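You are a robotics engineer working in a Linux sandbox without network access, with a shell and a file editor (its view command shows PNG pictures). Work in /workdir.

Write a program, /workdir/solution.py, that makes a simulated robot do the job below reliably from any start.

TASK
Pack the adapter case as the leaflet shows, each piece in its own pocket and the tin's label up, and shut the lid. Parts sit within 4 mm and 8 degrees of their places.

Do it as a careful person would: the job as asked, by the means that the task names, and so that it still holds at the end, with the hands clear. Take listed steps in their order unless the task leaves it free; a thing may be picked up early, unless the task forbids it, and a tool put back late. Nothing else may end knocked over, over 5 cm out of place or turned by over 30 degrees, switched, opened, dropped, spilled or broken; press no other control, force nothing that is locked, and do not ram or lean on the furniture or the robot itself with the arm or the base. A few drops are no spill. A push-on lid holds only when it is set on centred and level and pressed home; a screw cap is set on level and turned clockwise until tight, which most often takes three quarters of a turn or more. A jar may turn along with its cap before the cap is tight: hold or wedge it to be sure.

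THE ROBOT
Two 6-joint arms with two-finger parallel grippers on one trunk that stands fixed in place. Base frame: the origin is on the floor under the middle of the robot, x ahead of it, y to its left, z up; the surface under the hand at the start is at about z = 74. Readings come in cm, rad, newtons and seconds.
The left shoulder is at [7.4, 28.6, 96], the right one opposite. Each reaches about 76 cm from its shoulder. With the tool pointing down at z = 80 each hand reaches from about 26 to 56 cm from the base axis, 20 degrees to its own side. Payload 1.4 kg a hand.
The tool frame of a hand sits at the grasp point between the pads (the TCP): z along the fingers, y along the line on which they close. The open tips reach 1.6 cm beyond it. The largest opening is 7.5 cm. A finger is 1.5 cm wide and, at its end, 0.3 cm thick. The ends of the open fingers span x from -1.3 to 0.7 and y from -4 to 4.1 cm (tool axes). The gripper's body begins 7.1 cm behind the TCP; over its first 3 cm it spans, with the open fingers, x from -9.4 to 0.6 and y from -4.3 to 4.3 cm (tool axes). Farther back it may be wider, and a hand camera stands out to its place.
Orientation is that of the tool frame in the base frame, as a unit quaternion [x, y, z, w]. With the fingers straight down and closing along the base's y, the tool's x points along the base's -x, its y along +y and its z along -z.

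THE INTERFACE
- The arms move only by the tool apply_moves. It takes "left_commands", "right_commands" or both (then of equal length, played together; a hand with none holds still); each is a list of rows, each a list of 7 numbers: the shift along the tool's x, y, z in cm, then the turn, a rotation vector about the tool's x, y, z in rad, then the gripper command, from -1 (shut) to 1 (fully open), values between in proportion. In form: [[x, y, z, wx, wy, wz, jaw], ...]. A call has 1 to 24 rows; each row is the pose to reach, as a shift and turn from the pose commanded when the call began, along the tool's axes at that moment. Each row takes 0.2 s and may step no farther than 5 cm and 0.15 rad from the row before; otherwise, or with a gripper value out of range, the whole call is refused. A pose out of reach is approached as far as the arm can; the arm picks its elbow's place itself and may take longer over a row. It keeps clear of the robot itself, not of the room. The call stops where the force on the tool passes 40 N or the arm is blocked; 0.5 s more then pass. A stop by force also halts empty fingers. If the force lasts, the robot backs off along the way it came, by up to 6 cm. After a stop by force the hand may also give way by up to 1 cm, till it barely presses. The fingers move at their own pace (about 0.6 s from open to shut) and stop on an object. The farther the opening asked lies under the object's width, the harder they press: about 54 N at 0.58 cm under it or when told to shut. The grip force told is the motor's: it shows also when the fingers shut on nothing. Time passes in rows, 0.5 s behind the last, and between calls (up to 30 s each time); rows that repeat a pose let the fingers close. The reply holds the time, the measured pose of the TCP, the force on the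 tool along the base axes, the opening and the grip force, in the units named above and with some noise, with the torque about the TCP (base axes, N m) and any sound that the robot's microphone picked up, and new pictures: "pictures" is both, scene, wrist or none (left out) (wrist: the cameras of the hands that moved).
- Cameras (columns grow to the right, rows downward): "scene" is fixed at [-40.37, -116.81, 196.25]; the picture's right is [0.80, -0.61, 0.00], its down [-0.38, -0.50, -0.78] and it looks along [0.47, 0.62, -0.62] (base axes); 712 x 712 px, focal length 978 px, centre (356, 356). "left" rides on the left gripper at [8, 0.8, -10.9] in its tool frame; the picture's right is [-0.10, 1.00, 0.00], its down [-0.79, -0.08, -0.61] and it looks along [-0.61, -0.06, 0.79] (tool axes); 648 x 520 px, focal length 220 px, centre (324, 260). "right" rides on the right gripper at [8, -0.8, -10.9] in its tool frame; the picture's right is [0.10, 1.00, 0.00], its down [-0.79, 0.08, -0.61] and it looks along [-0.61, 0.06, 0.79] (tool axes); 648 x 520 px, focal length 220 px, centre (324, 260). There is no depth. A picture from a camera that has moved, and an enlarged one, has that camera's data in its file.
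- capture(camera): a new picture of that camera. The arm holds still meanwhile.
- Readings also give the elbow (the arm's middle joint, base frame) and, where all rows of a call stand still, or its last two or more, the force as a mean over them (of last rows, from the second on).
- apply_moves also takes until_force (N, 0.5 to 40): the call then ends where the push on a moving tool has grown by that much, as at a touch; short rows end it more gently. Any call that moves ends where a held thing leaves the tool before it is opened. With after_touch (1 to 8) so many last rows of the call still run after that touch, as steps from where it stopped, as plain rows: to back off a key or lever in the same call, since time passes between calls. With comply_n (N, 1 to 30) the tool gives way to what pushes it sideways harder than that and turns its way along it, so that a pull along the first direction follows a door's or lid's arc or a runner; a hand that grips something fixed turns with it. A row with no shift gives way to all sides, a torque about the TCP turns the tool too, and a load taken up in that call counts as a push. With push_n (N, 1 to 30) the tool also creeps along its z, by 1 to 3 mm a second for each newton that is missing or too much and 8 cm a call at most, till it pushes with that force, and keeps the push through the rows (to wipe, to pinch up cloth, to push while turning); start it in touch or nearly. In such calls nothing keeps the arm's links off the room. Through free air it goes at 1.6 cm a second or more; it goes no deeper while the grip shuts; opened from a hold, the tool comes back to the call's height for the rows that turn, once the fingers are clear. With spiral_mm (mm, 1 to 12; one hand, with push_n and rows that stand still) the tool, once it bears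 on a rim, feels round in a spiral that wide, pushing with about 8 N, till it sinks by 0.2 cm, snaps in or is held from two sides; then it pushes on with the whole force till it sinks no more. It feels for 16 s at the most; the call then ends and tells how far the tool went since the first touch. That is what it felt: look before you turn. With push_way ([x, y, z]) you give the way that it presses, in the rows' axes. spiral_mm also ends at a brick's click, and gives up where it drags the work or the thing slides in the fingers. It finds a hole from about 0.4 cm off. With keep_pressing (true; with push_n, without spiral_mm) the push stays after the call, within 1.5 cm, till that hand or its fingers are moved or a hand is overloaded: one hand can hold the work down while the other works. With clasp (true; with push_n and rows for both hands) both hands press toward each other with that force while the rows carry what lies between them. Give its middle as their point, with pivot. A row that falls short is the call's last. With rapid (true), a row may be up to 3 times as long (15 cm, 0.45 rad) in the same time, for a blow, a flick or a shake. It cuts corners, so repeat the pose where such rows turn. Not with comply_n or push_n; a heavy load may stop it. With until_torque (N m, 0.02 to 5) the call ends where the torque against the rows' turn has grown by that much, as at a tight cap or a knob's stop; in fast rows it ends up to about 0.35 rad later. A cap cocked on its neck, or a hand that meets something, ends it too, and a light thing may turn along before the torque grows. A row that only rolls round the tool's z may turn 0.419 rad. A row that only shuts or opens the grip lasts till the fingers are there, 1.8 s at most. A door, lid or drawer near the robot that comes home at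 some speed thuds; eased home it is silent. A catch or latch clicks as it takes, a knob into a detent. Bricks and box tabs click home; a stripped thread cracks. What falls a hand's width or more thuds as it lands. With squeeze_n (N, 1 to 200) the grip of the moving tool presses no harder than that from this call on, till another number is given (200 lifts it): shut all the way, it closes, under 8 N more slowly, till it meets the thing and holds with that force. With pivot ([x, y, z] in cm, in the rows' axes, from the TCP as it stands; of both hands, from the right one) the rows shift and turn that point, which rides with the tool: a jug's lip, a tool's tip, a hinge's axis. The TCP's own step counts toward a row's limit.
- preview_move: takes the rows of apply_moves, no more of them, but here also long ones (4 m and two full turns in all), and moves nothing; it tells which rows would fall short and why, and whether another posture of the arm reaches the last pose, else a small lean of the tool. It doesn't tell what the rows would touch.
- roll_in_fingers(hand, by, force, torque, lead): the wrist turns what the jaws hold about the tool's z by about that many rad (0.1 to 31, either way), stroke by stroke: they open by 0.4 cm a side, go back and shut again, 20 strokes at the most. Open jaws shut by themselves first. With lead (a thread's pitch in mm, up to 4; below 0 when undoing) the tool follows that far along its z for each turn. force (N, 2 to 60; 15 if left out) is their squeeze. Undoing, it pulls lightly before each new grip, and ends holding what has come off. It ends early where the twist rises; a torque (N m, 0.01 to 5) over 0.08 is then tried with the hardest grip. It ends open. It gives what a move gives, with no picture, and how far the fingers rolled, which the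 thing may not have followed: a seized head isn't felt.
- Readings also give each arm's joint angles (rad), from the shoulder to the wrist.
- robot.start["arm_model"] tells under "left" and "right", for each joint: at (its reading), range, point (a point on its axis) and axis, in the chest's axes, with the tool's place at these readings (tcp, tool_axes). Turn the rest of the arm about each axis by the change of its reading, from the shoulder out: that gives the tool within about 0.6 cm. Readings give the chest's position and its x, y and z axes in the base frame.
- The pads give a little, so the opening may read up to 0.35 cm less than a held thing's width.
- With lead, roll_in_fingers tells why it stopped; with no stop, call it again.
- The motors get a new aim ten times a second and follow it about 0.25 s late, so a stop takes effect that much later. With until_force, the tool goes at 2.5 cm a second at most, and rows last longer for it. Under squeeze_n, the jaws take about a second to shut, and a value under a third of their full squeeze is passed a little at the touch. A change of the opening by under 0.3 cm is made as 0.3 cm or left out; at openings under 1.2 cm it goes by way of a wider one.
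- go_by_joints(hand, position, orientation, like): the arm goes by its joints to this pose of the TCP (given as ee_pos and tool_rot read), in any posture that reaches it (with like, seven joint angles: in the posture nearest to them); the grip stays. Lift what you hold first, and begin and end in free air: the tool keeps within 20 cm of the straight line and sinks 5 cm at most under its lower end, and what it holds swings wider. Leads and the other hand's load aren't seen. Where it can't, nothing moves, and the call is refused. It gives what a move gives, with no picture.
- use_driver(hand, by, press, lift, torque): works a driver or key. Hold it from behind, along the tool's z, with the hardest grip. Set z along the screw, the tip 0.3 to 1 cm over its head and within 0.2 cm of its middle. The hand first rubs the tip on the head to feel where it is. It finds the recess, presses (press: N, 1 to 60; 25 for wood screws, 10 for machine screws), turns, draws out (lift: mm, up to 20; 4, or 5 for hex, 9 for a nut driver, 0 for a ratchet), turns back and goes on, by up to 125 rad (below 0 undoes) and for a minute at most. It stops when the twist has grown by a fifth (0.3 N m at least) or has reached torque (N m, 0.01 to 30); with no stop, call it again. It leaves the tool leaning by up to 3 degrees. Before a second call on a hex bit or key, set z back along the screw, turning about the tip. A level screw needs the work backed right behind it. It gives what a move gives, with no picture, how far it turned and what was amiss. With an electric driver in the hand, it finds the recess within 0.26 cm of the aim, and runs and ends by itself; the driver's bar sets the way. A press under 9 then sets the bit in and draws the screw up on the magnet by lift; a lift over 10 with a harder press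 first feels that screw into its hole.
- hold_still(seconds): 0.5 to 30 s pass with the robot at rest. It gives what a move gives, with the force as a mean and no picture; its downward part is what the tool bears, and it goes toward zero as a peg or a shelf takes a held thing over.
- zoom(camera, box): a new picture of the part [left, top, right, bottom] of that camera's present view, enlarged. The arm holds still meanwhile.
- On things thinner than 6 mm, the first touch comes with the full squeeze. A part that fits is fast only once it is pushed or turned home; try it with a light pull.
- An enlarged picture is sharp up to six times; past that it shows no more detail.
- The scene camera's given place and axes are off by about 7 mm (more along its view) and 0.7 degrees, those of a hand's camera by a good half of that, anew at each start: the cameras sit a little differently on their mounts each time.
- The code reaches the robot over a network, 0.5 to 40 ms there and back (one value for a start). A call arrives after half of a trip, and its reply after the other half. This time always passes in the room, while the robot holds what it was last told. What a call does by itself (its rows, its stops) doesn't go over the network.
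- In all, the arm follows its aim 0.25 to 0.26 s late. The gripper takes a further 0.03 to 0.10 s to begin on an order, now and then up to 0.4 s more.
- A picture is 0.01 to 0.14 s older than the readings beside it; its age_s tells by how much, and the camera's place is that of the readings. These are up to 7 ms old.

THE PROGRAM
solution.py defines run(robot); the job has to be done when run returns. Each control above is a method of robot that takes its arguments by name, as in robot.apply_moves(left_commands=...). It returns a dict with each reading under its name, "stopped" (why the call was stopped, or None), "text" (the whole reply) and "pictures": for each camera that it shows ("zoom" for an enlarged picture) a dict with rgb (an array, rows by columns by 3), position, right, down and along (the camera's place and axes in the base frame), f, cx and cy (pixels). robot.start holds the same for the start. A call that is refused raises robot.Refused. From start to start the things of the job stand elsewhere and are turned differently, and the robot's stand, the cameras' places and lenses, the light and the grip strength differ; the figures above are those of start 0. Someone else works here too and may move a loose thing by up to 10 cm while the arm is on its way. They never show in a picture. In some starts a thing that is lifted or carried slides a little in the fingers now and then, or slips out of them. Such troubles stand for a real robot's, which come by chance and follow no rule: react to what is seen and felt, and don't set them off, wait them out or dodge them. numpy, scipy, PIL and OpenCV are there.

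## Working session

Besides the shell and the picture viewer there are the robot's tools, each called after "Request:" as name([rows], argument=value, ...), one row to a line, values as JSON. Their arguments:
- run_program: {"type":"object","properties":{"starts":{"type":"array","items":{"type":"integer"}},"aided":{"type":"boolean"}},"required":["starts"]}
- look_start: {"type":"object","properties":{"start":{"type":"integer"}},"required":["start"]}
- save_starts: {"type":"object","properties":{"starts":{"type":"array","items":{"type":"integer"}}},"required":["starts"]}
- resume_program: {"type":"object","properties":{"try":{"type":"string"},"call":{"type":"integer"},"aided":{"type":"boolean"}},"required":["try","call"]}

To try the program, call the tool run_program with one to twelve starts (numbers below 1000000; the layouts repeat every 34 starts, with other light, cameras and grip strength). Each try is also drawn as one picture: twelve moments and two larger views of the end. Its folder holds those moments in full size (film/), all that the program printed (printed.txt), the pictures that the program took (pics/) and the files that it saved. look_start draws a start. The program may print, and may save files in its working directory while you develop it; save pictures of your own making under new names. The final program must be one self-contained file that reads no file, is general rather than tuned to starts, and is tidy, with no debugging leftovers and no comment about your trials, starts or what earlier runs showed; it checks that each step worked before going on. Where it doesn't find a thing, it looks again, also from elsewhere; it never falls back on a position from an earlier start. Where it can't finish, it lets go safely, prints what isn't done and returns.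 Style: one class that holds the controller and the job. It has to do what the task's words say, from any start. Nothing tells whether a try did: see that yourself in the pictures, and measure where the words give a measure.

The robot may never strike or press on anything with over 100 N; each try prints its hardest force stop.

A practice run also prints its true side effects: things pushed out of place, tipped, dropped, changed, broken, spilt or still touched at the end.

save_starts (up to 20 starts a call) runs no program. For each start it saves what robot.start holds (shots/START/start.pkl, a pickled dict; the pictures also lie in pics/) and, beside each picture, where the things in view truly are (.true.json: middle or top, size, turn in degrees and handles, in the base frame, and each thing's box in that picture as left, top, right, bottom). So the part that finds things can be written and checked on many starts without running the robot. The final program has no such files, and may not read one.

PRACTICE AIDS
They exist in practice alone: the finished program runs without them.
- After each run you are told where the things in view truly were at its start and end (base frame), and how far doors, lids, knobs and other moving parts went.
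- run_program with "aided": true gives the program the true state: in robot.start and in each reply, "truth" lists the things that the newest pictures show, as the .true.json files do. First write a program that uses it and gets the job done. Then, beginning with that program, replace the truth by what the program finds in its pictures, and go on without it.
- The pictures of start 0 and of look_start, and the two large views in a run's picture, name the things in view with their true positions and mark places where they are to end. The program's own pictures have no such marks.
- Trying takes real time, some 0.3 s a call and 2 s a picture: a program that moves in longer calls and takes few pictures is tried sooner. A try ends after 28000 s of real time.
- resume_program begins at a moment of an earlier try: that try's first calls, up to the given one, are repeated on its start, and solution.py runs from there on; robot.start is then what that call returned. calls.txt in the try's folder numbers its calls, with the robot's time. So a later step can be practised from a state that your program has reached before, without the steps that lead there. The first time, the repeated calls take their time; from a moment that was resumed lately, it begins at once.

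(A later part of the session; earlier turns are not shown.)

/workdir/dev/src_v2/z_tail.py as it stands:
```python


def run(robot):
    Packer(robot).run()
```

```bash
cd /workdir/dev; ls; wc -l src/*; cat build.sh; cat hook_press.py; cat hook_log.py
```

```text
G.pkl
a.txt
b.txt
b1.py
build.sh
cal.pkl
e1.py
e2.py
ed.py
err.pkl
f1.py
f2.py
fit0.pkl
g1.py
hook_c2.py
hook_collect.py
hook_j.py
hook_log.py
hook_press.py
hook_pv.py
hook_w.py
j1.py
j2.py
k1.py
kin.py
lay.py
lay2.py
lg.py
m0.png
m1.png
mont.py
o1.py
off.py
p1.py
p2.py
p3.py
q1.py
q2.py
q3.py
q4.py
r1.py
r2.py
r3.py
r4.py
r5.py
r6.py
r7.py
sol.py
sol_v1.py
src
src_v1
src_v2
t1.py
t2.py
t3.py
t4.py
t5.py
t6.py
t7.py
t8.py
tr.sh
v0.py
  271 src/a_head.py
   91 src/b_init.py
  177 src/c_move.py
  137 src/d_see.py
  120 src/e_case.py
  143 src/f_pieces.py
  116 src/g_survey.py
  102 src/h_plan.py
  262 src/i_act.py
   70 src/j_job.py
    4 src/z_tail.py
 1493 total
#!/bin/bash
# build.sh [hook ...]: with hooks the dev logger runs
cd /workdir/dev
if [ -n "$1" ]; then cat src/[a-y]_*.py "$@" src/z_tail.py | sed 's/Packer(robot).run()/Packer(robot).dev_run()/' > ../solution.py
else cat src/[a-y]_*.py src/z_tail.py > ../solution.py; fi
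cp ../solution.py sol.py
python -c "import sol" && wc -l ../solution.py
    def shut_lid(self):
        self.swing_lid(0);self.log('clicked',self.clicked);self.press_lid();return True

    # dev logging
    tag=('wide',None)
    def log(self,*a):
        with open('trace.txt','a') as f: print(*a,file=f)
    def dev_wrap(self):
        import pickle,copy,time,sys
        self.devlog=[];rb=self.robot;me=self;self.stack=[];self.tp={}
        def truth(r):
            me.truth=r['truth']
            for t in r['truth']:
                c=np.array(t.get('centre',[0,0,0]));k=t['name']
                if k=='brass adapter' or any(w in k for w in('plug','carton','leaflet')): continue
                if k in me.tp and norm(me.tp[k]-c)>0.6 and not any(a.held and a.held.piece.name.split()[0] in k and a.held.piece.name.split()[-1] in k for a in me.arms): me.log('   TRUTH moved',k,me.tp[k],c,t.get('tilt'))
                me.tp[k]=c
        class Spy:
            start=rb.start;Refused=rb.Refused
            def __getattr__(s,n):
                def call(**k):
                    r=getattr(rb,n)(**k)
                    if 'truth' in r: truth(r)
                    if n=='zoom': me.raws.append(r['pictures']['zoom']['rgb'])
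                    if n!='zoom' and 'time_s' in r:
                        me.now=r['time_s']
                        x=[l for l in r['text'].split('\n') if l and not l.startswith(('left_','right_','chest','time','truth','left joints allow','right joints allow'))]
                        if x or r['stopped'] or 'push_n' in k: me.log('   !!',r['time_s'],n,r['stopped'],x)
                    return r
                return call
        self.robot=Spy();self.truth=None;self.now=0
        shoot=self.shoot
        def sh(arm,boxes):
            self.raws=[];v=shoot(arm,boxes)
            n,pc=self.stack[-1] if self.stack else ('',None)
            self.tag=('wide' if len(boxes)==2 else n.replace('sight_over_pocket','place'),pc or (arm.held and arm.held.piece.name) or None)
            self.devlog.append(dict(tag=self.tag[0],piece=self.tag[1],arm=arm.name,mount=arm.mount,home=(arm.home,arm.home_point),q=v.q,opening=v.opening,png=cv2.imencode('.jpg',np.hstack(self.raws),[1,97,cv2.IMWRITE_JPEG_SAMPLING_FACTOR,cv2.IMWRITE_JPEG_SAMPLING_FACTOR_444])[1],f=v.f,centre=v.centre,gain=arm.gain,
               est=self.estimate.copy(),cov=self.covariance.copy(),pieces=copy.deepcopy(self.pieces),held=arm.held and (arm.held.piece.name,arm.held.pose.copy()),truth=self.truth,leaflet=self.leaflet,lid=self.lid_angle,time=self.now,known=self.case_known))
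            self.log('  view',len(self.devlog)-1,*self.tag,arm.name,self.now);return v
        self.shoot=sh
        for n in ('pick','place','set_down','plan_pick','grasp','release','engage','sight_piece','sight_held','sight_case','route','swing_lid','plan_lid','fetch_from_behind_lid','search','pick_out','sight_lid','sits_home','shut_lid','check_hold','fit_piece','find_case_again','press_lid','survey','inspect','let_go','sight_over_pocket'):
            if hasattr(self,n):
                def w(n=n,f=getattr(self,n)):
                    def g(*a,**k):
                        nm=[x.name for x in a if hasattr(x,'name')]
                        pc=[x.name for x in a if hasattr(x,'section')]+[x.held.piece.name for x in a if getattr(x,'held',None)]
                        self.stack.append((n,pc[0] if pc else None))
                        t=time.time();r=f(*a,**k);self.stack.pop()
                        if n=='plan_pick' and r: s=(r.arm.name,'tilt %.0f'%np.degrees(np.arccos(-r.tool[2,2])),r.tool[:3,3].round(1))
                        elif n=='plan_lid' and len(r.tools): s=(r.arm.name,len(r.tools),len(a[0]),round(r.merit,2))
                        elif n=='fit_piece': s='%.2f'%r.score;self.lastfit=r
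                        elif n=='sight_lid': s=(r,np.degrees(self.lid_angle).round())
                        elif n=='sight_held' and r:
                            s=r;h=a[0].arm.held
                            self.log('     held',h.pose[:3,3].round(2),'%.1f'%np.degrees(np.arctan2(h.pose[0,2],-h.pose[2,2])),'op',a[0].opening)
                        elif n=='sight_over_pocket' and r:
                            s=True;self.log('     servo',(-r.off[:2]).round(2),'foot %.2f'%r.foot,'lean %.1f'%np.degrees(norm(r.lean)),'sc %.2f'%self.lastfit.score)
                        elif n=='grasp': s=(r,a[0].opening) if not r else r
                        elif n=='sight_case': s=r is not None;self.lastcase=r
                        elif n=='route': s=r is not None
                        else: s=r
                        if n=='sits_home':
                            cs=self.lastcase if self.lastcase is not None else inv(self.camera(a[0]))@self.case()
                            ff=self.fit_piece(a[0],a[1],cs@self.pocket_pose(a[1]),(0.1,0.1,0.3,0.02,0.02,1e-4),self.mouth(a[1])-POCKETS[a[1].pocket,3]);o=inv(cs@self.pocket_pose(a[1]))@ff.pose
                            self.log('     seat',a[1].name,o[:3,3].round(2),'case' if self.lastcase is not None else 'est','lean %.1f'%np.degrees(np.arccos(o[2,2])),'sc %.2f'%ff.score)
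                        if n=='route' and time.time()-t>2: self.log('   slow route %.1f'%(time.time()-t))
                        if not(n in('engage','route','sight_case','sight_held','sight_piece','check_hold','sight_over_pocket','sits_home') and s in (True,np.True_)): self.log('  ',n,nm,s,'%.1fs'%(time.time()-t))
                        return r
                    return g
                setattr(self,n,w())
    def dev_run(self):
        import pickle,traceback
        self.dev_wrap()
        try: self.run()
        except Exception: print(traceback.format_exc())
        pickle.dump(self.devlog,open('log.pkl','wb'))
```

```bash
cd /workdir/dev/src; cat a_head.py b_init.py c_move.py
```

```text
"""Pack the adapter case as its leaflet shows and shut the lid.

Lengths are in cm and poses are 4x4 matrices. The arms' readings are off by degrees, so the
errors of joints and camera mounts are learnt from views of the case, and each grasp and each
insertion is steered by what the hand's own camera sees.
"""
from heapq import heappop, heappush
from itertools import product
from types import SimpleNamespace as Record

import cv2
import numpy as np
from numpy.linalg import inv, norm
from scipy.ndimage import map_coordinates
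from scipy.optimize import least_squares
from scipy.spatial.transform import Rotation

TABLE = 74.0
JOINT_LOW = np.array([-2.52, -0.60, 0.50, -1.47, 0.10, -2.00])
JOINT_HIGH = np.array([2.95, 2.00, 2.98, 1.47, 3.04, 2.00])
MAX_OPENING = 7.5
FINGERTIP = 1.6
SQUEEZE = 30.0
TILTS = np.radians([0, 8, -8, 15, -15, 22, -22, 29, -29, 35, 40, 44, 48])
LYING_TILTS = np.radians([-38, -41, -44, 50, 55, 60])
SPINS = np.radians(np.arange(0, 360, 7.5))
STAND_OFF = 3.2
HOVER = 0.55
WIDE_CIRCLES, NARROW_CIRCLES = 0.6, 0.3
LIKELY, SURE = 0.33, 0.45  # shares of a piece's outline that agree with a picture

# The case's frame: origin in the middle of its underside, y toward the hinge.
FOAM, RIM, CHAMFER = 2.3, 2.6, 0.18
CASE_BOX = ((-11.5, -7.5, 0.0), (11.5, 7.5, RIM - 0.2))
CASE_ROOM = ((-11.5, -7.5, -1.0), (11.5, 7.5, 12.0))
INNER_WALLS = (11.06, 7.07)
HINGE = (0.0, 7.55, 2.6)
LID_BOX = ((-11.5, -15.2, 0.0), (11.5, 0.0, 3.7))
LID_HOLLOW = ((-10.6, -14.8, -9.0), (10.6, -0.6, 2.5))
LID_OPEN, LID_UPRIGHT = np.radians([105, 76])
POCKETS = np.array([  # x, y, radius, height of the floor
    (-6.8, 3.0, 3.05, 1.05), (-6.8, -3.7, 2.55, 1.05),
    (-1.2, 3.6, 1.04, 0.9), (1.9, 3.6, 1.19, 0.9), (5.3, 3.6, 1.34, 0.9), (8.9, 3.6, 1.49, 0.9),
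    (-1.4, -3.6, 0.735, 0.9), (1.8, -3.6, 0.735, 0.9), (7.4, -3.4, 2.655, 1.05)])
DOT_ROW, DOT_RADIUS = 1.2, 0.465
LEAFLET_BOX = ((-21.0, 0.0, 0.0), (21.0, 5.0, 29.7))
LEAFLET_LEAN = np.radians(27)
CELL = 0.4
BENCH = np.stack(np.meshgrid(np.arange(4, 92, CELL), np.arange(-62, 66, CELL), [TABLE], indexing='ij'), -1)[:, :, 0]
MAT_COLOUR = np.array([0.46, 0.65, 0.50])
SHELF_BOX = ((-9.0, -45.5, 80.0), (15.2, 45.5, 86.7))
DRAWS = np.random.default_rng(0).normal(size=(500, 6))


def mirrored(upper):
    return upper + [(radius, -z) for radius, z in upper[::-1]]


def tube(radius, bore, top, chamfer):
    return mirrored([(radius, top - 0.085), (radius - 0.08, top), (bore + chamfer, top), (bore, top - chamfer)])


def hub(radius, top):
    return [(radius, top - 0.11), (radius - 0.095, top), (radius - 0.6, top), (radius - 0.6, top - 0.5),
            (0.9, top - 0.5), (0.9, -top), (radius - 0.05, -top), (radius, 0.05 - top)]


ADAPTER = mirrored([(1.1, 0.35), (0.89, 0.5), (0.6, 0.5), (0.7, 0.7), (0.7, 1.96), (0.62, 2.1), (0.24, 2.1)])
TIN = [(2.6, 0.4), (2.6, 1.18), (2.5, 1.3), (2.3, 1.3), (0, 1.3), (0, -1.3), (2.48, -1.3), (2.55, -1.22), (2.55, 0.4)]
# In the leaflet's order: name, colour, pocket, radius and height above the middle where it is gripped,
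# and the section (radius, height above the middle) that it is turned to.
PIECES = (
    ('large ring', 'white', 0, 3.0, 0.65, tube(3.0, 2.3, 1.1, 0.1)),
    ('small ring', 'white', 1, 2.5, 0.65, tube(2.5, 1.8, 1.1, 0.1)),
    ('large hub', 'dark', 0, 2.25, 1.1, hub(2.235, 2.1)),
    ('small hub', 'dark', 1, 1.75, 1.0, hub(1.725, 1.9)),
    ('red sleeve', 'red', 2, 1.0, 0.6, tube(1.0, 0.7, 1.6, 0.05)),
    ('yellow sleeve', 'yellow', 3, 1.15, 0.6, tube(1.15, 0.85, 1.6, 0.05)),
    ('purple sleeve', 'purple', 4, 1.3, 0.6, tube(1.3, 1.0, 1.6, 0.05)),
    ('blue sleeve', 'blue', 5, 1.45, 0.6, tube(1.45, 1.15, 1.6, 0.05)),
    ('first adapter', 'brass', 6, 0.7, 1.7, ADAPTER),
    ('second adapter', 'brass', 7, 0.7, 1.7, ADAPTER),
    ('tin', 'orange', 8, 2.6, 0.6, TIN))


def turn(axis, angle):
    """Rotation(s) about the x, y or z axis (0, 1, 2)."""
    angle = np.asarray(angle, float)
    pose = np.zeros(angle.shape + (4, 4)) + np.eye(4)
    i, j = (axis + 1) % 3, (axis + 2) % 3
    pose[..., i, i] = pose[..., j, j] = np.cos(angle)
    pose[..., j, i], pose[..., i, j] = np.sin(angle), -np.sin(angle)
    return pose


def shift(*offset):
    """Translation(s), given as x, y, z or as one array."""
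    offset = np.asarray(offset[0] if len(offset) == 1 else offset, float)
    pose = np.zeros(offset.shape[:-1] + (4, 4)) + np.eye(4)
    pose[..., :3, 3] = offset
    return pose


def to_pose(vector):
    """The pose(s) of a shift and a rotation vector."""
    pose = shift(vector[..., :3])
    pose[..., :3, :3] = Rotation.from_rotvec(vector[..., 3:]).as_matrix()
    return pose


def to_vector(pose):
    """The shift and the rotation vector of pose(s)."""
    return np.concatenate([pose[..., :3, 3], Rotation.from_matrix(pose[..., :3, :3]).as_rotvec()], -1)


def apply(pose, points):
    return np.asarray(points) @ np.swapaxes(pose[..., :3, :3], -1, -2) + pose[..., None, :3, 3]


def unit(vectors):
    return vectors / (norm(vectors, axis=-1, keepdims=True) + 1e-12)


def circle(count):
    """Unit vectors evenly round the z axis."""
    angle = np.linspace(0, 2 * np.pi, count, endpoint=False)
    return np.c_[np.cos(angle), np.sin(angle), 0 * angle]


def corners(low, high):
    return np.array(np.meshgrid(*zip(low, high))).reshape(3, -1).T


def gap_beyond(excess):
    """Signed distance from a solid, given by how much points exceed each of its bounds."""
    return norm(np.maximum(excess, 0), axis=-1) + np.minimum(excess.max(-1), 0)


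def box_gap(points, pose, low, high):
    local = apply(inv(pose), points)
    return gap_beyond(np.maximum(low - local, local - high))


def piece_gap(points, pose, piece):
    x, y, z = np.moveaxis(apply(inv(pose), points), -1, 0)
    return gap_beyond(np.stack([np.hypot(x, y) - piece.girth, abs(z) - piece.half], -1))


def rims(piece, margin=0.0):
    """Points round both ends of the cylinder that encloses a piece."""
    return np.vstack([circle(14) * (piece.girth + margin) + [0, 0, end * (piece.half + margin)] for end in (-1, 1)])


def within_section(points, section):
    """Whether points lie in the solid that is turned to this section."""
    radius, z = norm(points[..., :2], axis=-1)[..., None], points[..., 2:]
    (r0, z0), (r1, z1) = section.T, np.roll(section, 1, 0).T
    return (((z0 > z) != (z1 > z)) & (radius < r0 + (r1 - r0) * (z - z0) / (z1 - z0 + 1e-12))).sum(-1) % 2 == 1


def arm_frames(side, q):
    """Frames of upper arm, forearm, wrist and tool; side is 1 for right and -1 for left."""
    upper = shift(6, -30 * side, 96) @ turn(2, side * q[..., 0]) @ shift(2, 0, 0) @ turn(1, q[..., 1])
    fore = upper @ shift(0, 0, 26.4) @ turn(1, q[..., 2])
    wrist = fore @ shift(-6, 0, 24.5) @ turn(1, q[..., 3]) @ shift(0, 0, 7.4)
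    hand = wrist @ turn(0, side * (q[..., 4] - np.pi / 2)) @ turn(2, side * q[..., 5])
    return upper, fore, wrist, hand @ shift(4.4, 0, 16.63)


def arm_angles(side, tool):
    """Joint angles for tool pose(s); out of reach, the elbow's comes out beyond its limit."""
    x, y, z = np.moveaxis((tool @ [-4.4, 0, -16.63, 1])[..., :3] - [6, -30 * side, 96], -1, 0)
    heading = np.arctan2(y, x)
    local = turn(2, -heading) @ tool
    pitch = np.arctan2(local[..., 0, 2], local[..., 2, 2]) % (2 * np.pi)
    out, up = np.hypot(x, y) - 2 - 7.4 * np.sin(pitch), z - 7.4 * np.cos(pitch)
    first, second = 26.4, np.hypot(6, 24.5)
    bend = np.arccos(np.clip((out**2 + up**2 - first**2 - second**2) / (2 * first * second), -1, 1))
    shoulder = np.arctan2(out, up) - np.arctan2(second * np.sin(bend), first + second * np.cos(bend))
    elbow = bend + np.arctan2(6, 24.5)
    return np.stack([side * heading, shoulder, elbow, pitch - shoulder - elbow,
                     np.pi / 2 - side * np.arcsin(np.clip(local[..., 1, 2], -1, 1)),
                     side * np.arctan2(local[..., 1, 0], local[..., 1, 1])], -1)


def within_limits(q):
    return ((q > JOINT_LOW) & (q < JOINT_HIGH)).all(-1)


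def pointing_down(yaw, tilt):
    """Tool orientation(s): fingers down, leaning toward the heading yaw by tilt."""
    return turn(2, yaw) @ turn(1, np.pi - np.asarray(tilt))


def hand_balls(side, opening):
    """Balls (x, y, z, radius) in the tool's frame that stand for fingers, body and camera."""
    balls = []
    for z, back, thick in ((1.4, -0.7, 0.34), (0.8, -1.2, 0.42), (0.1, -1.9, 0.55), (-0.7, -2.6, 0.7),
                           (-1.7, -3.6, 1.0), (-3.0, -5.4, 1.6), (-4.9, -9.4, 2.4)):
        count = int((0.65 - back) / max(thick, 0.7)) + 1
        for x in np.linspace(0.65 - thick / 2, back + thick / 2, count):
            balls += [(x, sign * (opening + thick) / 2, z, thick / 2) for sign in (-1, 1)]
    balls += [(x, y, -7, 1.2) for x in np.linspace(-8.4, -0.4, 5) for y in (-3.3, -1.1, 1.1, 3.3)]
    balls += [(-4.4, 0, z, 3.1) for z in (-10, -13, -16, -19)]
    balls += [(x, -0.5 * side, -11, 0.7) for x in (0, 1.5, 3, 4.5, 6)]
    return np.array(balls + [(-8, 0, -9, 1.7), (8, -0.8 * side, -10.9, 1.8)])


def ramp(value, low, high):
    """0 at low and 1 at high, linear between."""
    return np.clip((value - low) / (high - low), 0, 1)


def colour_maps(rgb):
    """For each colour of the job, how well each pixel fits it (0 to 1); and some plain contrasts."""
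    hue, saturation, value = cv2.split(cv2.cvtColor(rgb, cv2.COLOR_RGB2HSV))
    red, green, blue = cv2.split(rgb)

    def tone(middle, width, strong):
        off = abs((hue - middle + 180) % 360 - 180)
        return ramp(off, width + 8, width) * ramp(saturation, strong - 0.1, strong) * ramp(value, 0.08, 0.16)

    return {'green': tone(133, 32, 0.18) * ramp(value, 0.17, 0.25), 'red': tone(0, 12, 0.5),
            'orange': tone(25, 9, 0.45), 'yellow': tone(50, 12, 0.5), 'purple': tone(283, 24, 0.3),
            'blue': tone(208, 16, 0.5), 'brass': tone(45, 24, 0.22) * ramp(saturation, 0.8, 0.68),
            'dark': ramp(value, 0.42, 0.3) * ramp(value * saturation, 0.13, 0.08),
            'white': ramp(value, 0.4, 0.5) * ramp(green / (red + 0.01), 1.2, 1.08) * ramp(saturation, 0.3, 0.2),
            'yellowness': np.minimum(red, green) - blue, 'blueness': blue - red, 'brightness': value}


def edge_field(rgb):
    """The direction of the edge at each pixel, as a complex number of twice its angle and of size up to 1."""
    slope = sum((cv2.Sobel(plane, -1, 1, 0) + 1j * cv2.Sobel(plane, -1, 0, 1))**2 for plane in cv2.split(np.sqrt(rgb + 0.02)))
    return -slope / (abs(slope) + 0.012)


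def sample(image, pixels):
    return map_coordinates(image, [pixels[..., 1], pixels[..., 0]], order=1, prefilter=False)


def edge(contrast, points, outward, tangent=None):
    """Points of an outline, across which the map called contrast falls outward (None: any change counts)."""
    outward = np.broadcast_to(outward, points.shape)
    tangent = np.cross([0, 0, 1], outward) if tangent is None else np.broadcast_to(tangent, points.shape)
    return Record(contrast=contrast, points=points, outward=outward, tangent=tangent)


def joined(edges):
    return [np.vstack([getattr(part, key) for part in edges]) for key in ('points', 'outward', 'tangent')]


def slide(plan, pattern, reach, yaws):
    """Where on a plan of the bench a pattern, a function of its own x and y, fits best: score and pose."""
    half = int(reach / CELL)
    grid = BENCH[:2 * half + 1, :2 * half + 1] - BENCH[half, half]
    best = Record(score=-np.inf)
    for yaw in yaws:
        weights = pattern(apply(turn(2, -yaw), grid)[..., :2]).astype(np.float32)
        scores = cv2.matchTemplate(plan, weights, cv2.TM_CCORR) / weights.clip(0).sum()
        i, j = np.unravel_index(scores.argmax(), scores.shape)
        if scores[i, j] > best.score:
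            best = Record(score=scores[i, j], pose=shift(BENCH[i + half, j + half]) @ turn(2, yaw))
    return best


def frame_along(axis, toward):
    """Rotation(s) with z along axis and x as near as can be to toward."""
    y = unit(np.cross(axis, toward))
    return np.stack([np.cross(y, axis), y, np.broadcast_to(axis, y.shape)], -1)


class Packer:
    """Controls the two arms and does the job."""

    def __init__(self, robot):
        self.robot = robot
        self.arms = []
        for index, (name, side) in enumerate((('left', -1), ('right', 1))):
            tool = self.read_tool(robot.start, name)
            q = arm_angles(side, tool)
            self.arms.append(Record(
                name=name, side=side, aim=tool, q=q, lag=np.zeros(6), home=q, home_point=tool[:3, 3],
                opening=robot.start[name + '_opening'], jaw=1.0, held=None, gain=1.0, case_views=0,
                mount=inv(tool) @ self.read_camera(robot.start['pictures'][name]),
                errors=slice(4 + 15 * index, 19 + 15 * index)))
        # The estimate: the case's x, y, z and yaw; then for each arm the errors of its joints,
        # of the tool's place in the starting posture, and of the camera's mount.
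        self.estimate = np.r_[45, 0, TABLE, 0, np.zeros(30)]
        arm_spread = [0.015] * 3 + [0.04] * 3 + [0.4] * 3 + [0.35] * 3 + [0.007] * 3
        self.covariance = np.diag(np.r_[30, 30, 0.1, 3, arm_spread, arm_spread] ** 2)
        self.case_known = False
        self.lid_angle = LID_OPEN
        self.clicked = False
        self.leaflet = None
        self.pieces = []
        for name, colour, pocket, radius, waist, section in PIECES:
            girth, half = np.max(section, 0)
            self.pieces.append(Record(name=name, colour=colour, pocket=pocket, radius=radius, waist=waist, girth=girth,
                                      half=half, section=np.array(section), pose=None, seat=None, last_seen=None))

    # ---- What is known of the robot and the bench ----

    @staticmethod
    def read_tool(reply, name):
        pose = shift(reply[name + '_ee_pos'])
        pose[:3, :3] = Rotation.from_quat(reply[name + '_tool_rot']).as_matrix()
        return pose

    @staticmethod
    def read_camera(picture):
        pose = shift(picture['position'])
        axes = np.c_[picture['right'], picture['down'], picture['along']]
        pose[:3, :3] = Rotation.from_matrix(axes).as_matrix()
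        return pose

    def errors(self, arm, estimate=None):
        """How far the arm's joints, its base and its camera's mount are off."""
        joints, point, mount = np.split((self.estimate if estimate is None else estimate)[arm.errors], [6, 9])
        return joints, arm.home_point + point - arm_frames(arm.side, arm.home + joints)[-1][:3, 3], mount

    def frames(self, arm, q, estimate=None):
        """The true frames of the arm's links when its joints read q."""
        joints, base, _ = self.errors(arm, estimate)
        return [shift(base) @ frame for frame in arm_frames(arm.side, q + joints)]

    def solve(self, arm, tool):
        """The joint readings at which the tool truly has the given pose(s)."""
        joints, base, _ = self.errors(arm)
        return arm_angles(arm.side, shift(-base) @ tool) - joints

    def tool(self, arm):
        return self.frames(arm, arm.q)[-1]

    def mount(self, arm, estimate=None):
        """The camera's pose in the tool's frame."""
        return arm.mount @ to_pose(self.errors(arm, estimate)[2])

    def camera(self, view, estimate=None):
        return self.frames(view.arm, view.q, estimate)[-1] @ self.mount(view.arm, estimate)

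    def case(self, estimate=None):
        estimate = self.estimate if estimate is None else estimate
        return shift(estimate[:3]) @ turn(2, estimate[3])

    def lid(self, angle=None):
        return self.case() @ shift(HINGE) @ turn(0, -(self.lid_angle if angle is None else angle))

    def place_of(self, piece):
        """The pose of a piece that lies on the bench or in the case, else None."""
        return piece.pose if piece.seat is None else self.case() @ piece.seat

    def in_case(self, pose):
        return box_gap(pose[None, :3, 3], self.case(), *CASE_ROOM)[0] < 0

    def learn(self, misfit):
        """Blend a measurement, given as its misfit in standard deviations, into the estimate."""
        root = np.linalg.cholesky(self.covariance)
        result = least_squares(lambda step: np.r_[misfit(self.estimate + root @ step), step],
                               np.zeros(len(root)), method='lm')
        return (self.estimate + root @ result.x, root @ inv(result.jac.T @ result.jac) @ root.T,
                2 * result.cost)

    # ---- Keeping clear ----

    def balls(self, arm, q, opening, load=None):
        """Centres and radii of balls that cover the arm at joint angles q, and a load in its hand."""
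        upper, fore, wrist, tool = self.frames(arm, q)
        hand = hand_balls(arm.side, opening)
        if load:
            hand = np.vstack([hand, np.pad(apply(load.pose, rims(load.piece)), ((0, 0), (0, 1)))])
        parts = ((tool, hand), (upper, np.array([(0, 0, z, 4.0) for z in (12, 19, 26)])),
                 (fore, np.array([(-6, 0, z, 3.3) for z in (6, 10, 14, 18, 21)])),
                 (wrist, np.array([(0, 0, -7.4, 4), (0, 0, -4, 3.7), (-3.5, 0, 0, 3.3), (-6, 0, 0, 3.3)])))
        return (np.concatenate([apply(frame, part[:, :3]) for frame, part in parts], -2),
                np.concatenate([part[:, 3] for _, part in parts]))

    def clearance(self, arm, q, opening, skip=None, load=None, lid=True, alone=False, surfaces=True):
        """For each row of joint angles, the room to spare between the arm and all known things.

        Left out on request: the piece skip, the lid, the other arm (alone), and how close the very
        tips of the fingers come to bench and case, short of touching them (surfaces).
        """
        points, radii = self.balls(arm, q, opening, load)
        gap = points[..., 2] - TABLE
        if self.case_known:
            gap = np.minimum(gap, box_gap(points, self.case(), *CASE_BOX))
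        if not surfaces:
            gap += 2 * (gap > radii + 0.05) * (radii < 0.3)
        gap = np.minimum(gap, box_gap(points, np.eye(4), *SHELF_BOX) - 1.8)
        if self.leaflet is not None:
            gap = np.minimum(gap, box_gap(points, self.leaflet, *LEAFLET_BOX) - 1)
        if self.case_known and lid:
            gap = np.minimum(gap, self.lid_gap(points, self.lid()))
        low = points[..., 2] - radii < TABLE + 8
        near, nearest = points[low], gap[low]
        for piece in self.pieces:
            pose = self.place_of(piece)
            if piece is not skip and pose is not None:
                doubt = 0.3 if piece.seat is None else 0
                nearest = np.minimum(nearest, piece_gap(near, pose, piece) - doubt)
        gap[low] = nearest
        room = (gap - radii - np.where(radii < 0.4, 0.1, 0.5)).min(-1)
        if alone:
            return room
        other = self.other(arm)
        centres, sizes = self.balls(other, other.q, other.opening)
        large, mine = sizes > 1.5, radii > 1.1
        apart = norm(points[..., mine, None, :] - centres[large], axis=-1) - sizes[large] - radii[mine, None]
        return np.minimum(room, apart.min((-1, -2)) - 3)

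    @staticmethod
    def lid_gap(points, lid):
        return np.minimum(box_gap(points, lid, *LID_BOX),
                          box_gap(points, lid, (-7.8, -15.6, -1.3), (7.8, -15.0, 1.2)))

    def other(self, arm):
        return self.arms[arm is self.arms[0]]

    def route(self, arm, goal):
        """The shortest free path found to the joint angles goal, as a list of joint angles, or None."""
        ends = np.array([arm.q, goal])
        tools = self.frames(arm, ends)[-1]
        opening = arm.opening if arm.held else (arm.jaw + 1) / 2 * MAX_OPENING
        room = self.clearance(arm, ends, opening, load=arm.held)

        def spare(q, growth):
            """The room beyond what is wanted, which grows with the distance from the ends."""
            wanted = (room - 0.25 + growth * self.stretch(arm, q[:, None], ends)).min(1).clip(max=1.5)
            return self.clearance(arm, q, opening, load=arm.held) - wanted

        lifted = [shift(0, 0, up) @ tools @ shift(0, 0, -back) for up in (2, 4, 7, 11, 16, 21) for back in (0, 5, 11)]
        high = [(heading, shoulder, 1.55 - shoulder, 1.35, np.pi / 2, ends[:, 5].mean())
                for heading in np.linspace(*ends[:, 0], 5) for shoulder in (0.1, 0.6)]
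        for count, growth in ((0, 0.15), (60, 0.15), (250, 0.04)):
            scattered = ends[:, None] + DRAWS[:count] * np.geomspace(0.03, 0.4, count)[:, None] * [0.7, 1, 1, 1, 1, 1]
            nodes = np.vstack([self.solve(arm, np.vstack(lifted)), high, *scattered])
            nodes = np.vstack([ends, nodes[within_limits(nodes) & (spare(nodes, growth) > 0)]])
            lengths = self.stretch(arm, nodes[:, None], nodes)
            queue, waiting = [(0, 0, [0, 0])], set(range(len(nodes)))
            while queue:
                _, cost, path = heappop(queue)
                last, node = path[-2:]
                if node not in waiting:
                    continue
                leg = np.linspace(nodes[last], nodes[node], int(lengths[last, node] / 1.5) + 3)
                if spare(leg[1::5], growth).min() < 0 or spare(leg, growth).min() < 0:
                    continue
                if node == 1:
                    return nodes[path[1:]]
                waiting.remove(node)
                for other in waiting:
                    total = cost + lengths[node, other] + 2
                    heappush(queue, (total + 1.5 * lengths[other, 1], total, path + [other]))
        return None

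    @staticmethod
    def stretch(arm, q, other_q):
        """About how far (cm) parts of the hand move between two sets of joint angles."""
        apart = arm_frames(arm.side, q)[-1] - arm_frames(arm.side, other_q)[-1]
        return norm(apart[..., :3, 3], axis=-1) + 14 * norm(q - other_q, axis=-1)

    # ---- Moving ----

    def send(self, arm, poses, **options):
        """Command these poses as the rows of one call. False if the call was stopped."""
        rows = [[*map(float, row), arm.jaw] for row in to_vector(inv(arm.aim) @ np.array(poses))]
        reply = self.robot.apply_moves(**{arm.name + '_commands': rows}, **options)
        arm.q = arm_angles(arm.side, self.read_tool(reply, arm.name))
        arm.opening = reply[arm.name + '_opening']
        self.clicked |= 'click' in reply['text']
        if arm.held and arm.opening < 2 * arm.held.piece.radius - 0.7:
            arm.held.piece.last_seen, arm.held = self.tool(arm)[:3, 3], None
            reply['stopped'] = 'the piece left the hand'
        if reply['stopped']:
            arm.aim = arm_frames(arm.side, arm.q + arm.lag)[-1]
        else:
            arm.aim = poses[-1]
            arm.lag = arm_angles(arm.side, arm.aim) - arm.q
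        return not reply['stopped']

    def follow(self, arm, path, step=4.0, **options):
        """Pass through the joint angles of path, easing in and out, at most step cm a row."""
        aim = arm_angles(arm.side, arm.aim)
        path = np.vstack([aim, path[1:] + np.clip(aim - path[0], -0.035, 0.035)])
        q = np.vstack([np.linspace(a, b, 40) for a, b in zip(path, path[1:])])
        tools = arm_frames(arm.side, q)[-1]
        moves = to_vector(inv(tools[:-1]) @ tools[1:])
        cost = np.maximum(norm(moves[:, :3], axis=1) / step, norm(moves[:, 3:], axis=1) / 0.12)
        along = np.r_[0, np.cumsum(cost + 1e-9)]
        calls = int(along[-1] / 15) + 1
        time = np.linspace(0, 1, int(1.5 * along[-1] / calls) + 2)[1:]
        for call in range(calls):
            at = (call + time**2 * (3 - 2 * time)) * along[-1] / calls
            rows = np.array([np.interp(at, along, joint) for joint in q.T]).T
            if not self.send(arm, arm_frames(arm.side, rows)[-1], **options):
                return False
        return True

    def glide(self, arm, pose, step=1.0, **options):
        """A short, straight move of the tool."""
        goal = np.clip(self.solve(arm, pose), JOINT_LOW - 0.06, JOINT_HIGH + 0.06)
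        return self.follow(arm, [arm.q, goal], step, **options)

    def steer(self, arm, pose, tolerance):
        """A glide with corrections for the joints' friction, till the tool is within tolerance sideways."""
        for _ in range(5):
            if not self.glide(arm, pose):
                return False
            if norm((pose - self.tool(arm))[:3, 3] * [1, 1, 0.3]) < tolerance:
                break
        return True

    def wiggle(self, arm, radius, move=(0, 0, 0), sink=0.0):
        """Shift the hand, then sink it, all in dwindling circles: they loosen the joints' friction."""
        time = np.linspace(0, 1, 25)[1:, None]
        circles = np.resize(circle(7), (24, 3)) * radius * np.minimum(8 * time, (1 - time) * 8 / 7)
        return self.send(arm, shift(circles + ramp(time, 0, 0.2) * move + ramp(time, 0.15, 0.65) * [0, 0, -sink]) @ arm.aim)

    def rise(self, arm, height=STAND_OFF):
        return self.glide(arm, shift(0, 0, height) @ self.tool(arm))

    def travel(self, arm, pose):
        """Take the tool to pose by a free path. False if there is none or the move was stopped."""
        path = self.route(arm, self.solve(arm, pose))
        return path is not None and self.follow(arm, path)

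    def set_opening(self, arm, opening, **options):
        arm.jaw = float(np.clip(2 * opening / MAX_OPENING - 1, -1, 1))
        return self.send(arm, [arm.aim], **options)

    def park(self, arm):
        """Fold the arm out to its own side, clear of the bench and of the other arm."""
        pose = shift(26, -44 * arm.side, 100) @ pointing_down(-0.6 * arm.side, 0)
        return norm(self.tool(arm)[:3, 3] - pose[:3, 3]) < 4 or self.travel(arm, pose)

    def engage(self, arm, pose):
        """Take the tool to pose, with the other arm out of the way."""
        return self.park(self.other(arm)) and self.travel(arm, pose)
```

```bash
cd /workdir/dev/src; cat d_see.py e_case.py
```

```text
    # ---- Pictures ----

    def shoot(self, arm, boxes):
        """A view made of enlarged parts of the hand camera's picture that lie side by side."""
        pictures = [self.robot.zoom(camera=arm.name, box=[int(edge) for edge in box])['pictures']['zoom']
                    for box in boxes]
        first = pictures[0]
        arm.q = arm_angles(arm.side, self.read_camera(first) @ inv(arm.mount))
        return self.develop(arm, [picture['rgb'] for picture in pictures], first['f'],
                            np.array([first['cx'], first['cy']]) - 0.5)

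    @staticmethod
    def develop(arm, tiles, f, centre):
        """A view of these tiles, with exposure and colour cast evened out by the green mat."""
        tiles = [cv2.GaussianBlur(tile.astype(np.float32) / 255, (0, 0), 0.8) for tile in tiles]
        for left, right in zip(tiles, tiles[1:]):
            right *= np.median((left[:, -1] + 0.01) / (right[:, 0] + 0.01))
        rgb = np.hstack(tiles)
        few = rgb[::4, ::4].reshape(-1, 3)
        mat = few[(few[:, 1] > 1.15 * few[:, 0]) & (few[:, 1] > 1.08 * few[:, 2]) & (few[:, 1] > 0.3)]
        if len(mat) > 0.1 * len(few):
            arm.gain = (MAT_COLOUR / np.median(mat, 0)).astype(np.float32)
        return Record(arm=arm, q=arm.q, opening=arm.opening, f=f, centre=centre, shape=rgb.shape[:2],
                      rgb=rgb, maps=colour_maps(rgb * arm.gain), field=edge_field(rgb))

    def look_wide(self, arm):
        """A view of the upper half of the picture; the gripper fills the lower one."""
        height, width = self.robot.start['pictures'][arm.name]['rgb'].shape[:2]
        return self.shoot(arm, [(left, 0, left + width // 2, height // 2) for left in (0, width // 2)])

    def look_at(self, arm, point, reach):
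        """A view that takes in everything within reach of a point."""
        lens = self.robot.start['pictures'][arm.name]
        size = np.array(lens['rgb'].shape[1::-1])
        x, y, z = apply(inv(self.tool(arm) @ self.mount(arm)), [point])[0]
        z = max(z, 1.0)
        box = size * np.clip(2 * reach * lens['f'] / z / size[1], 1 / 6, 1 / 1.5)
        corner = np.clip(np.array([x, y]) / z * lens['f'] + (lens['cx'], lens['cy']) - box / 2, 0, size - box)
        return self.shoot(arm, [np.r_[corner, corner + box]])

    @staticmethod
    def project(view, pose, points):
        """Pixels of points given in a frame whose pose in the camera's frame is pose."""
        seen = apply(pose, points)
        return seen[..., :2] / np.maximum(seen[..., 2:], 0.5) * view.f + view.centre

    def open_sight(self, view, lid=True, pieces=()):
        """A mask of the picture: 1 where neither gripper, lid, leaflet nor one of these pieces is in the way."""
        arm = view.arm
        from_tool, from_base = inv(self.mount(arm)), inv(self.camera(view))
        finger = np.array([(x, view.opening / 2 + y, z) for z, back, thick in ((1.7, -0.7, 0.4), (-5, -9.4, 2.6))
                           for x in (0.7, back) for y in (-0.05, thick)])
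        solids = [(from_tool, finger), (from_tool, finger * [1, -1, 1]),
                  (from_tool, corners((-9.4, -4.6, -9), (0.8, 4.6, -5)))]
        if lid and self.case_known:
            solids.append((from_base @ self.lid(), corners((-11.7, -15.7, -0.3), (11.7, 0, 3.9))))
        if self.leaflet is not None:
            solids.append((from_base @ self.leaflet, corners((-21, 0, 1), (21, 0.5, 29.7))))
        for piece in pieces:
            held = arm.held and arm.held.piece is piece
            if held or self.place_of(piece) is not None:
                solids.append((from_tool @ arm.held.pose if held else from_base @ self.place_of(piece), rims(piece, 0.15)))
        mask = np.zeros(view.shape, np.float32)
        mask[2:-2, 2:-2] = 1
        for pose, points in solids:
            if apply(pose, points)[:, 2].max() > 1:
                cv2.fillConvexPoly(mask, cv2.convexHull(self.project(view, pose, points).astype(np.int32)), 0)
        return mask

    def agreement(self, view, poses, edges, sight, blur):
        """For each pose in the camera's frame, how much of the edges runs within blur (cm) of the picture's."""
        points, _, tangent = joined(edges)
        pixels = self.project(view, poses, points)
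        along = unit(self.project(view, poses, points + 0.01 * tangent) - pixels) @ [1, 1j]
        size = blur * view.f / norm(poses[0, :3, 3])
        field = [cv2.GaussianBlur(part, (0, 0), size) * sight for part in (view.field.real, view.field.imag)]
        match = sample(field[0], pixels) * (along**2).real + sample(field[1], pixels) * (along**2).imag
        return match.sum(-1) / (sample(sight, pixels).sum(-1) + 0.15 * len(points))

    def hunt(self, view, guess, outline, spread, sight):
        """The pose within about spread of guess at which an outline agrees best with the picture, with a score."""
        middle, root = np.zeros(6), np.eye(6)
        for blur in (0.14, 0.1, 0.07, 0.05, 0.035, 0.02):
            steps = np.vstack([middle, middle + DRAWS @ root.T])
            poses = guess @ to_pose(steps * spread)
            scores = self.agreement(view, poses, outline(inv(poses[0])[:3, 3]), sight, blur)
            best = np.argsort(0.002 * (steps**2).sum(1) - scores)[:24]
            middle, root = steps[best[:8]].mean(0), np.linalg.cholesky(np.cov(steps[best].T) + 1e-4 * np.eye(6))
        return Record(pose=poses[best[0]], score=scores[best[0]])

    def fit_outline(self, view, guess, outline, widths, spread, sight):
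        """Refine guess, a thing's pose in the camera's frame, till its outline lies on the picture's edges.

        outline(eye) lists the edges that show from there, widths are how far (cm) they are sought in
        each round, and spread is how far the guess may be off along and about each axis.
        """
        step, across = np.zeros(6), np.linspace(-1, 1, 25)
        for width in widths:
            pose = guess @ to_pose(step * spread)
            edges = outline(inv(pose)[:3, 3])
            points, outward, tangent = joined(edges)
            pixels = self.project(view, pose, points)
            normal = unit(self.project(view, pose, points + 0.01 * tangent) - pixels)[:, ::-1] * [1, -1]
            normal *= np.sign(((self.project(view, pose, points + 0.01 * outward) - pixels) * normal).sum(1))[:, None]
            reach = np.maximum(width * view.f / np.maximum(apply(pose, points)[:, 2], 1), 2.5)[:, None]
            probes = pixels[:, None] + (reach * across)[..., None] * normal[:, None]
            half = (np.maximum(reach / 12, 1) * normal)[:, None]
            cuts = np.cumsum([len(part.points) for part in edges])[:-1]
            fall = np.vstack([self.fall(view, part.contrast, inner, outer) for part, inner, outer
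                              in zip(edges, np.split(probes - half, cuts), np.split(probes + half, cuts))])
            rows, best = np.arange(len(points)), (fall * (1 - 0.4 * across**2)).argmax(1).clip(1, 23)
            before, peak, after = (fall[rows, best + k] for k in (-1, 0, 1))
            offset = across[best] + np.clip((before - after) / (before - 2 * peak + after - 1e-9) / 2, -1, 1) / 12
            shown = sample(sight, probes[:, [8, 12, 16]]).min(1) > 0.9
            found = shown & (peak > 0.03) & (abs(offset) < 0.9)
            goal = (pixels + reach * offset[:, None] * normal)[found]

            def miss(step):
                off = self.project(view, guess @ to_pose(step * spread), points[found]) - goal
                return 5 * (off * normal[found]).sum(1) / reach[found, 0]

            def misfit(step):
                off = miss(step)
                return np.r_[0.5 * np.sign(off) * np.sqrt(np.log1p(off**2)), step]

            result = least_squares(misfit, step, method='lm', xtol=1e-4, ftol=1e-4)
            step = result.x
        matched = (abs(miss(step)) < 1.8).sum()
        return Record(pose=guess @ to_pose(step * spread), matched=matched, share=matched / max(shown.sum(), 1),
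                      covariance=inv(result.jac.T @ result.jac) * np.outer(spread, spread))

    @staticmethod
    def fall(view, contrast, inner, outer):
        if contrast is None:
            return norm([sample(plane, inner) - sample(plane, outer) for plane in cv2.split(view.rgb)], axis=0)
        return sample(view.maps[contrast], inner) - sample(view.maps[contrast], outer)

    # ---- Finding the case, and learning the robot's errors from it ----

    def empty_pockets(self):
        filled = {piece.pocket for piece in self.pieces if piece.seat is not None}
        return [pocket for index, pocket in enumerate(POCKETS) if index not in filled]

    def case_outline(self, eye):
        """The edges of the yellow floors, the coloured dots and the blue walls, seen from eye."""
        edges = []
        for x, y, radius, floor in self.empty_pockets():
            out = circle(int(16 + 10 * radius))
            rims = ((floor, radius), (FOAM - CHAMFER, radius), (FOAM, radius + CHAMFER))
            for z, size in rims:
                points, shown = [x, y, z] + size * out, np.ones(len(out), bool)
                for other_z, other_size in rims:
                    if other_z != z:
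                        crossing = points + (eye - points) * (other_z - z) / (eye[2] - z)
                        shown &= norm(crossing[:, :2] - [x, y], axis=1) < other_size - 0.1 * (floor in (z, other_z))
                edges.append(edge('yellowness', points[shown], out[shown]))
        for x in POCKETS[2:6, 0]:
            edges.append(edge('brightness', [x, DOT_ROW, FOAM] + DOT_RADIUS * circle(20), circle(20)))
        for out in circle(4).round():
            along, distance = np.cross([0, 0, 1], out), abs(out[:2]) @ INNER_WALLS
            extent = abs(along[:2]) @ INNER_WALLS - 1
            points = out * distance + np.outer(np.arange(-extent, extent, 0.5), along)
            if abs(eye @ out - distance) > 0.5:
                edges.append(edge('blueness', points + [0, 0, FOAM if eye @ out < distance else RIM], -out))
        return edges

    def flatten(self, view, colours, height, lid):
        """The view's colour maps as a plan of the bench at this height; 0 where nothing shows."""
        pixels = self.project(view, inv(self.camera(view)), BENCH + [0, 0, height])
        sight = self.open_sight(view, lid)
        return cv2.GaussianBlur(np.dstack([sample(view.maps[name] * sight, pixels) for name in colours]), (0, 0), 1)

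    def spot_case(self, view):
        """The case's rough pose in a view, with a score."""
        def pattern(local):
            beyond = (abs(local) - INNER_WALLS).max(-1)
            weights = np.zeros(beyond.shape + (4,))
            weights[beyond < 1.8] = 0, -0.6, 0, 0.2
            weights[beyond < 0.6] = -1, 0, 1.5, -0.3
            weights[beyond < 0] = -0.7, 0.6, -0.5, -1
            for pockets, weight in ((POCKETS, 0), (self.empty_pockets(), (2, 0, -1, -1))):
                for pocket in pockets:
                    weights[norm(local - pocket[:2], axis=-1) < pocket[2]] = weight
            return weights

        yaws = self.estimate[3] + np.radians(np.arange(-40, 41, 5) if self.case_known else np.arange(0, 360, 6))
        return slide(self.flatten(view, ('yellow', 'dark', 'blue', 'green'), FOAM, False), pattern, 14.5, yaws)

    def sight_case(self, view):
        """The case's pose in the camera's frame, or None. What is seen goes into the estimate."""
        from_base = inv(self.camera(view))
        sight = self.open_sight(view, pieces=self.pieces)
        fit = None
        if view.arm.case_views >= 2:
            fit = self.fit_outline(view, from_base @ self.case(), self.case_outline, (0.9, 0.6, 0.35, 0.2, 0.12),
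                                   np.array([0.8, 0.8, 0.4, 0.012, 0.012, 0.05]), sight)
        if fit is None or fit.matched < 22 or fit.share < 0.65 + 2 / fit.matched:
            spot = self.spot_case(view)
            if spot.score < 0.22:
                return None
            fit = self.fit_outline(view, from_base @ spot.pose, self.case_outline, (1.6, 1.2, 0.9, 0.6, 0.35, 0.2, 0.12),
                                   np.array([2, 2, 2, 0.07, 0.07, 0.1]),
                                   self.open_sight(view, lid=False, pieces=[view.arm.held.piece] if view.arm.held else []))
            if fit.matched < 90 or fit.share < 0.65:
                return None
        self.note_case(view, fit)
        return fit.pose

    def note_case(self, view, fit):
        """Learn from a fit of the case. One that is far from the estimate means that the case was moved."""
        wrist = (inv(self.mount(view.arm) @ fit.pose) @ [0, 0, -16, 1])[:3]
        play = np.diag([0.12] * 3 + [0.005] * 3)
        play[:3, 3:] = np.cross(wrist, play[3:, 3:]).T
        weight = inv(np.linalg.cholesky(fit.covariance + play @ play.T))

        def misfit(estimate):
            return weight @ to_vector(inv(self.camera(view, estimate) @ fit.pose) @ self.case(estimate))

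        outcome = self.learn(misfit) if self.case_known else None
        if outcome is None or outcome[2] > 45:
            seen, free = self.camera(view) @ fit.pose, [0, 1, 3]
            self.estimate[free] = seen[0, 3], seen[1, 3], np.arctan2(seen[1, 0], seen[0, 0])
            self.covariance[free, :] = self.covariance[:, free] = 0
            self.covariance[free, free] = 100, 100, 1
            outcome = self.learn(misfit)
        self.estimate, self.covariance, _ = outcome
        self.case_known = True
        view.arm.case_views += 1

    def sight_fingertips(self, views):
        """Learn how the camera sits on the hand from where the tips show in views with one opening."""
        view, arm = views[0], views[0].arm
        brightest = np.max([other.maps['brightness'] for other in views], 0)
        tips = np.array([(0.7, sign * (view.opening / 2 + 0.15), FINGERTIP - 0.3) for sign in (-1, 1)])
        _, blobs = cv2.connectedComponents((brightest < 0.36).astype(np.uint8))
        seen = []
        for column, _ in self.project(view, inv(arm.mount), tips):
            rows, columns = np.nonzero(np.isin(blobs, blobs[-1, blobs[-1] > 0]))
            near = abs(columns - column) < 0.14 * view.f
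            if not near.any():
                return
            top = near & (rows < rows[near].min() + 4)
            seen.append((columns[top].mean(), rows[near].min() - 0.5))
        estimate, covariance, misfit = self.learn(
            lambda estimate: (self.project(view, inv(self.mount(arm, estimate)), tips) - seen).ravel() / 0.7)
        if misfit < 40:
            self.estimate, self.covariance = estimate, covariance


    def sight_lid(self, view):
        """Note the lid's angle: the one at which it covers the most blue and the least of mat and foam."""
        weights = (view.maps['blue'] - view.maps['green'] - 0.5 * view.maps['dark']) * self.open_sight(view, lid=False)
        angles, scores = np.radians(np.arange(106)), []
        for pixels in self.project(view, inv(self.camera(view)) @ self.lid(angles), corners(*LID_BOX)):
            covered = cv2.fillConvexPoly(np.zeros(view.shape, np.uint8), cv2.convexHull(pixels.astype(np.int32)), 1)
            scores.append(weights[covered > 0].sum())
        self.lid_angle = angles[np.argmax(scores)]
```

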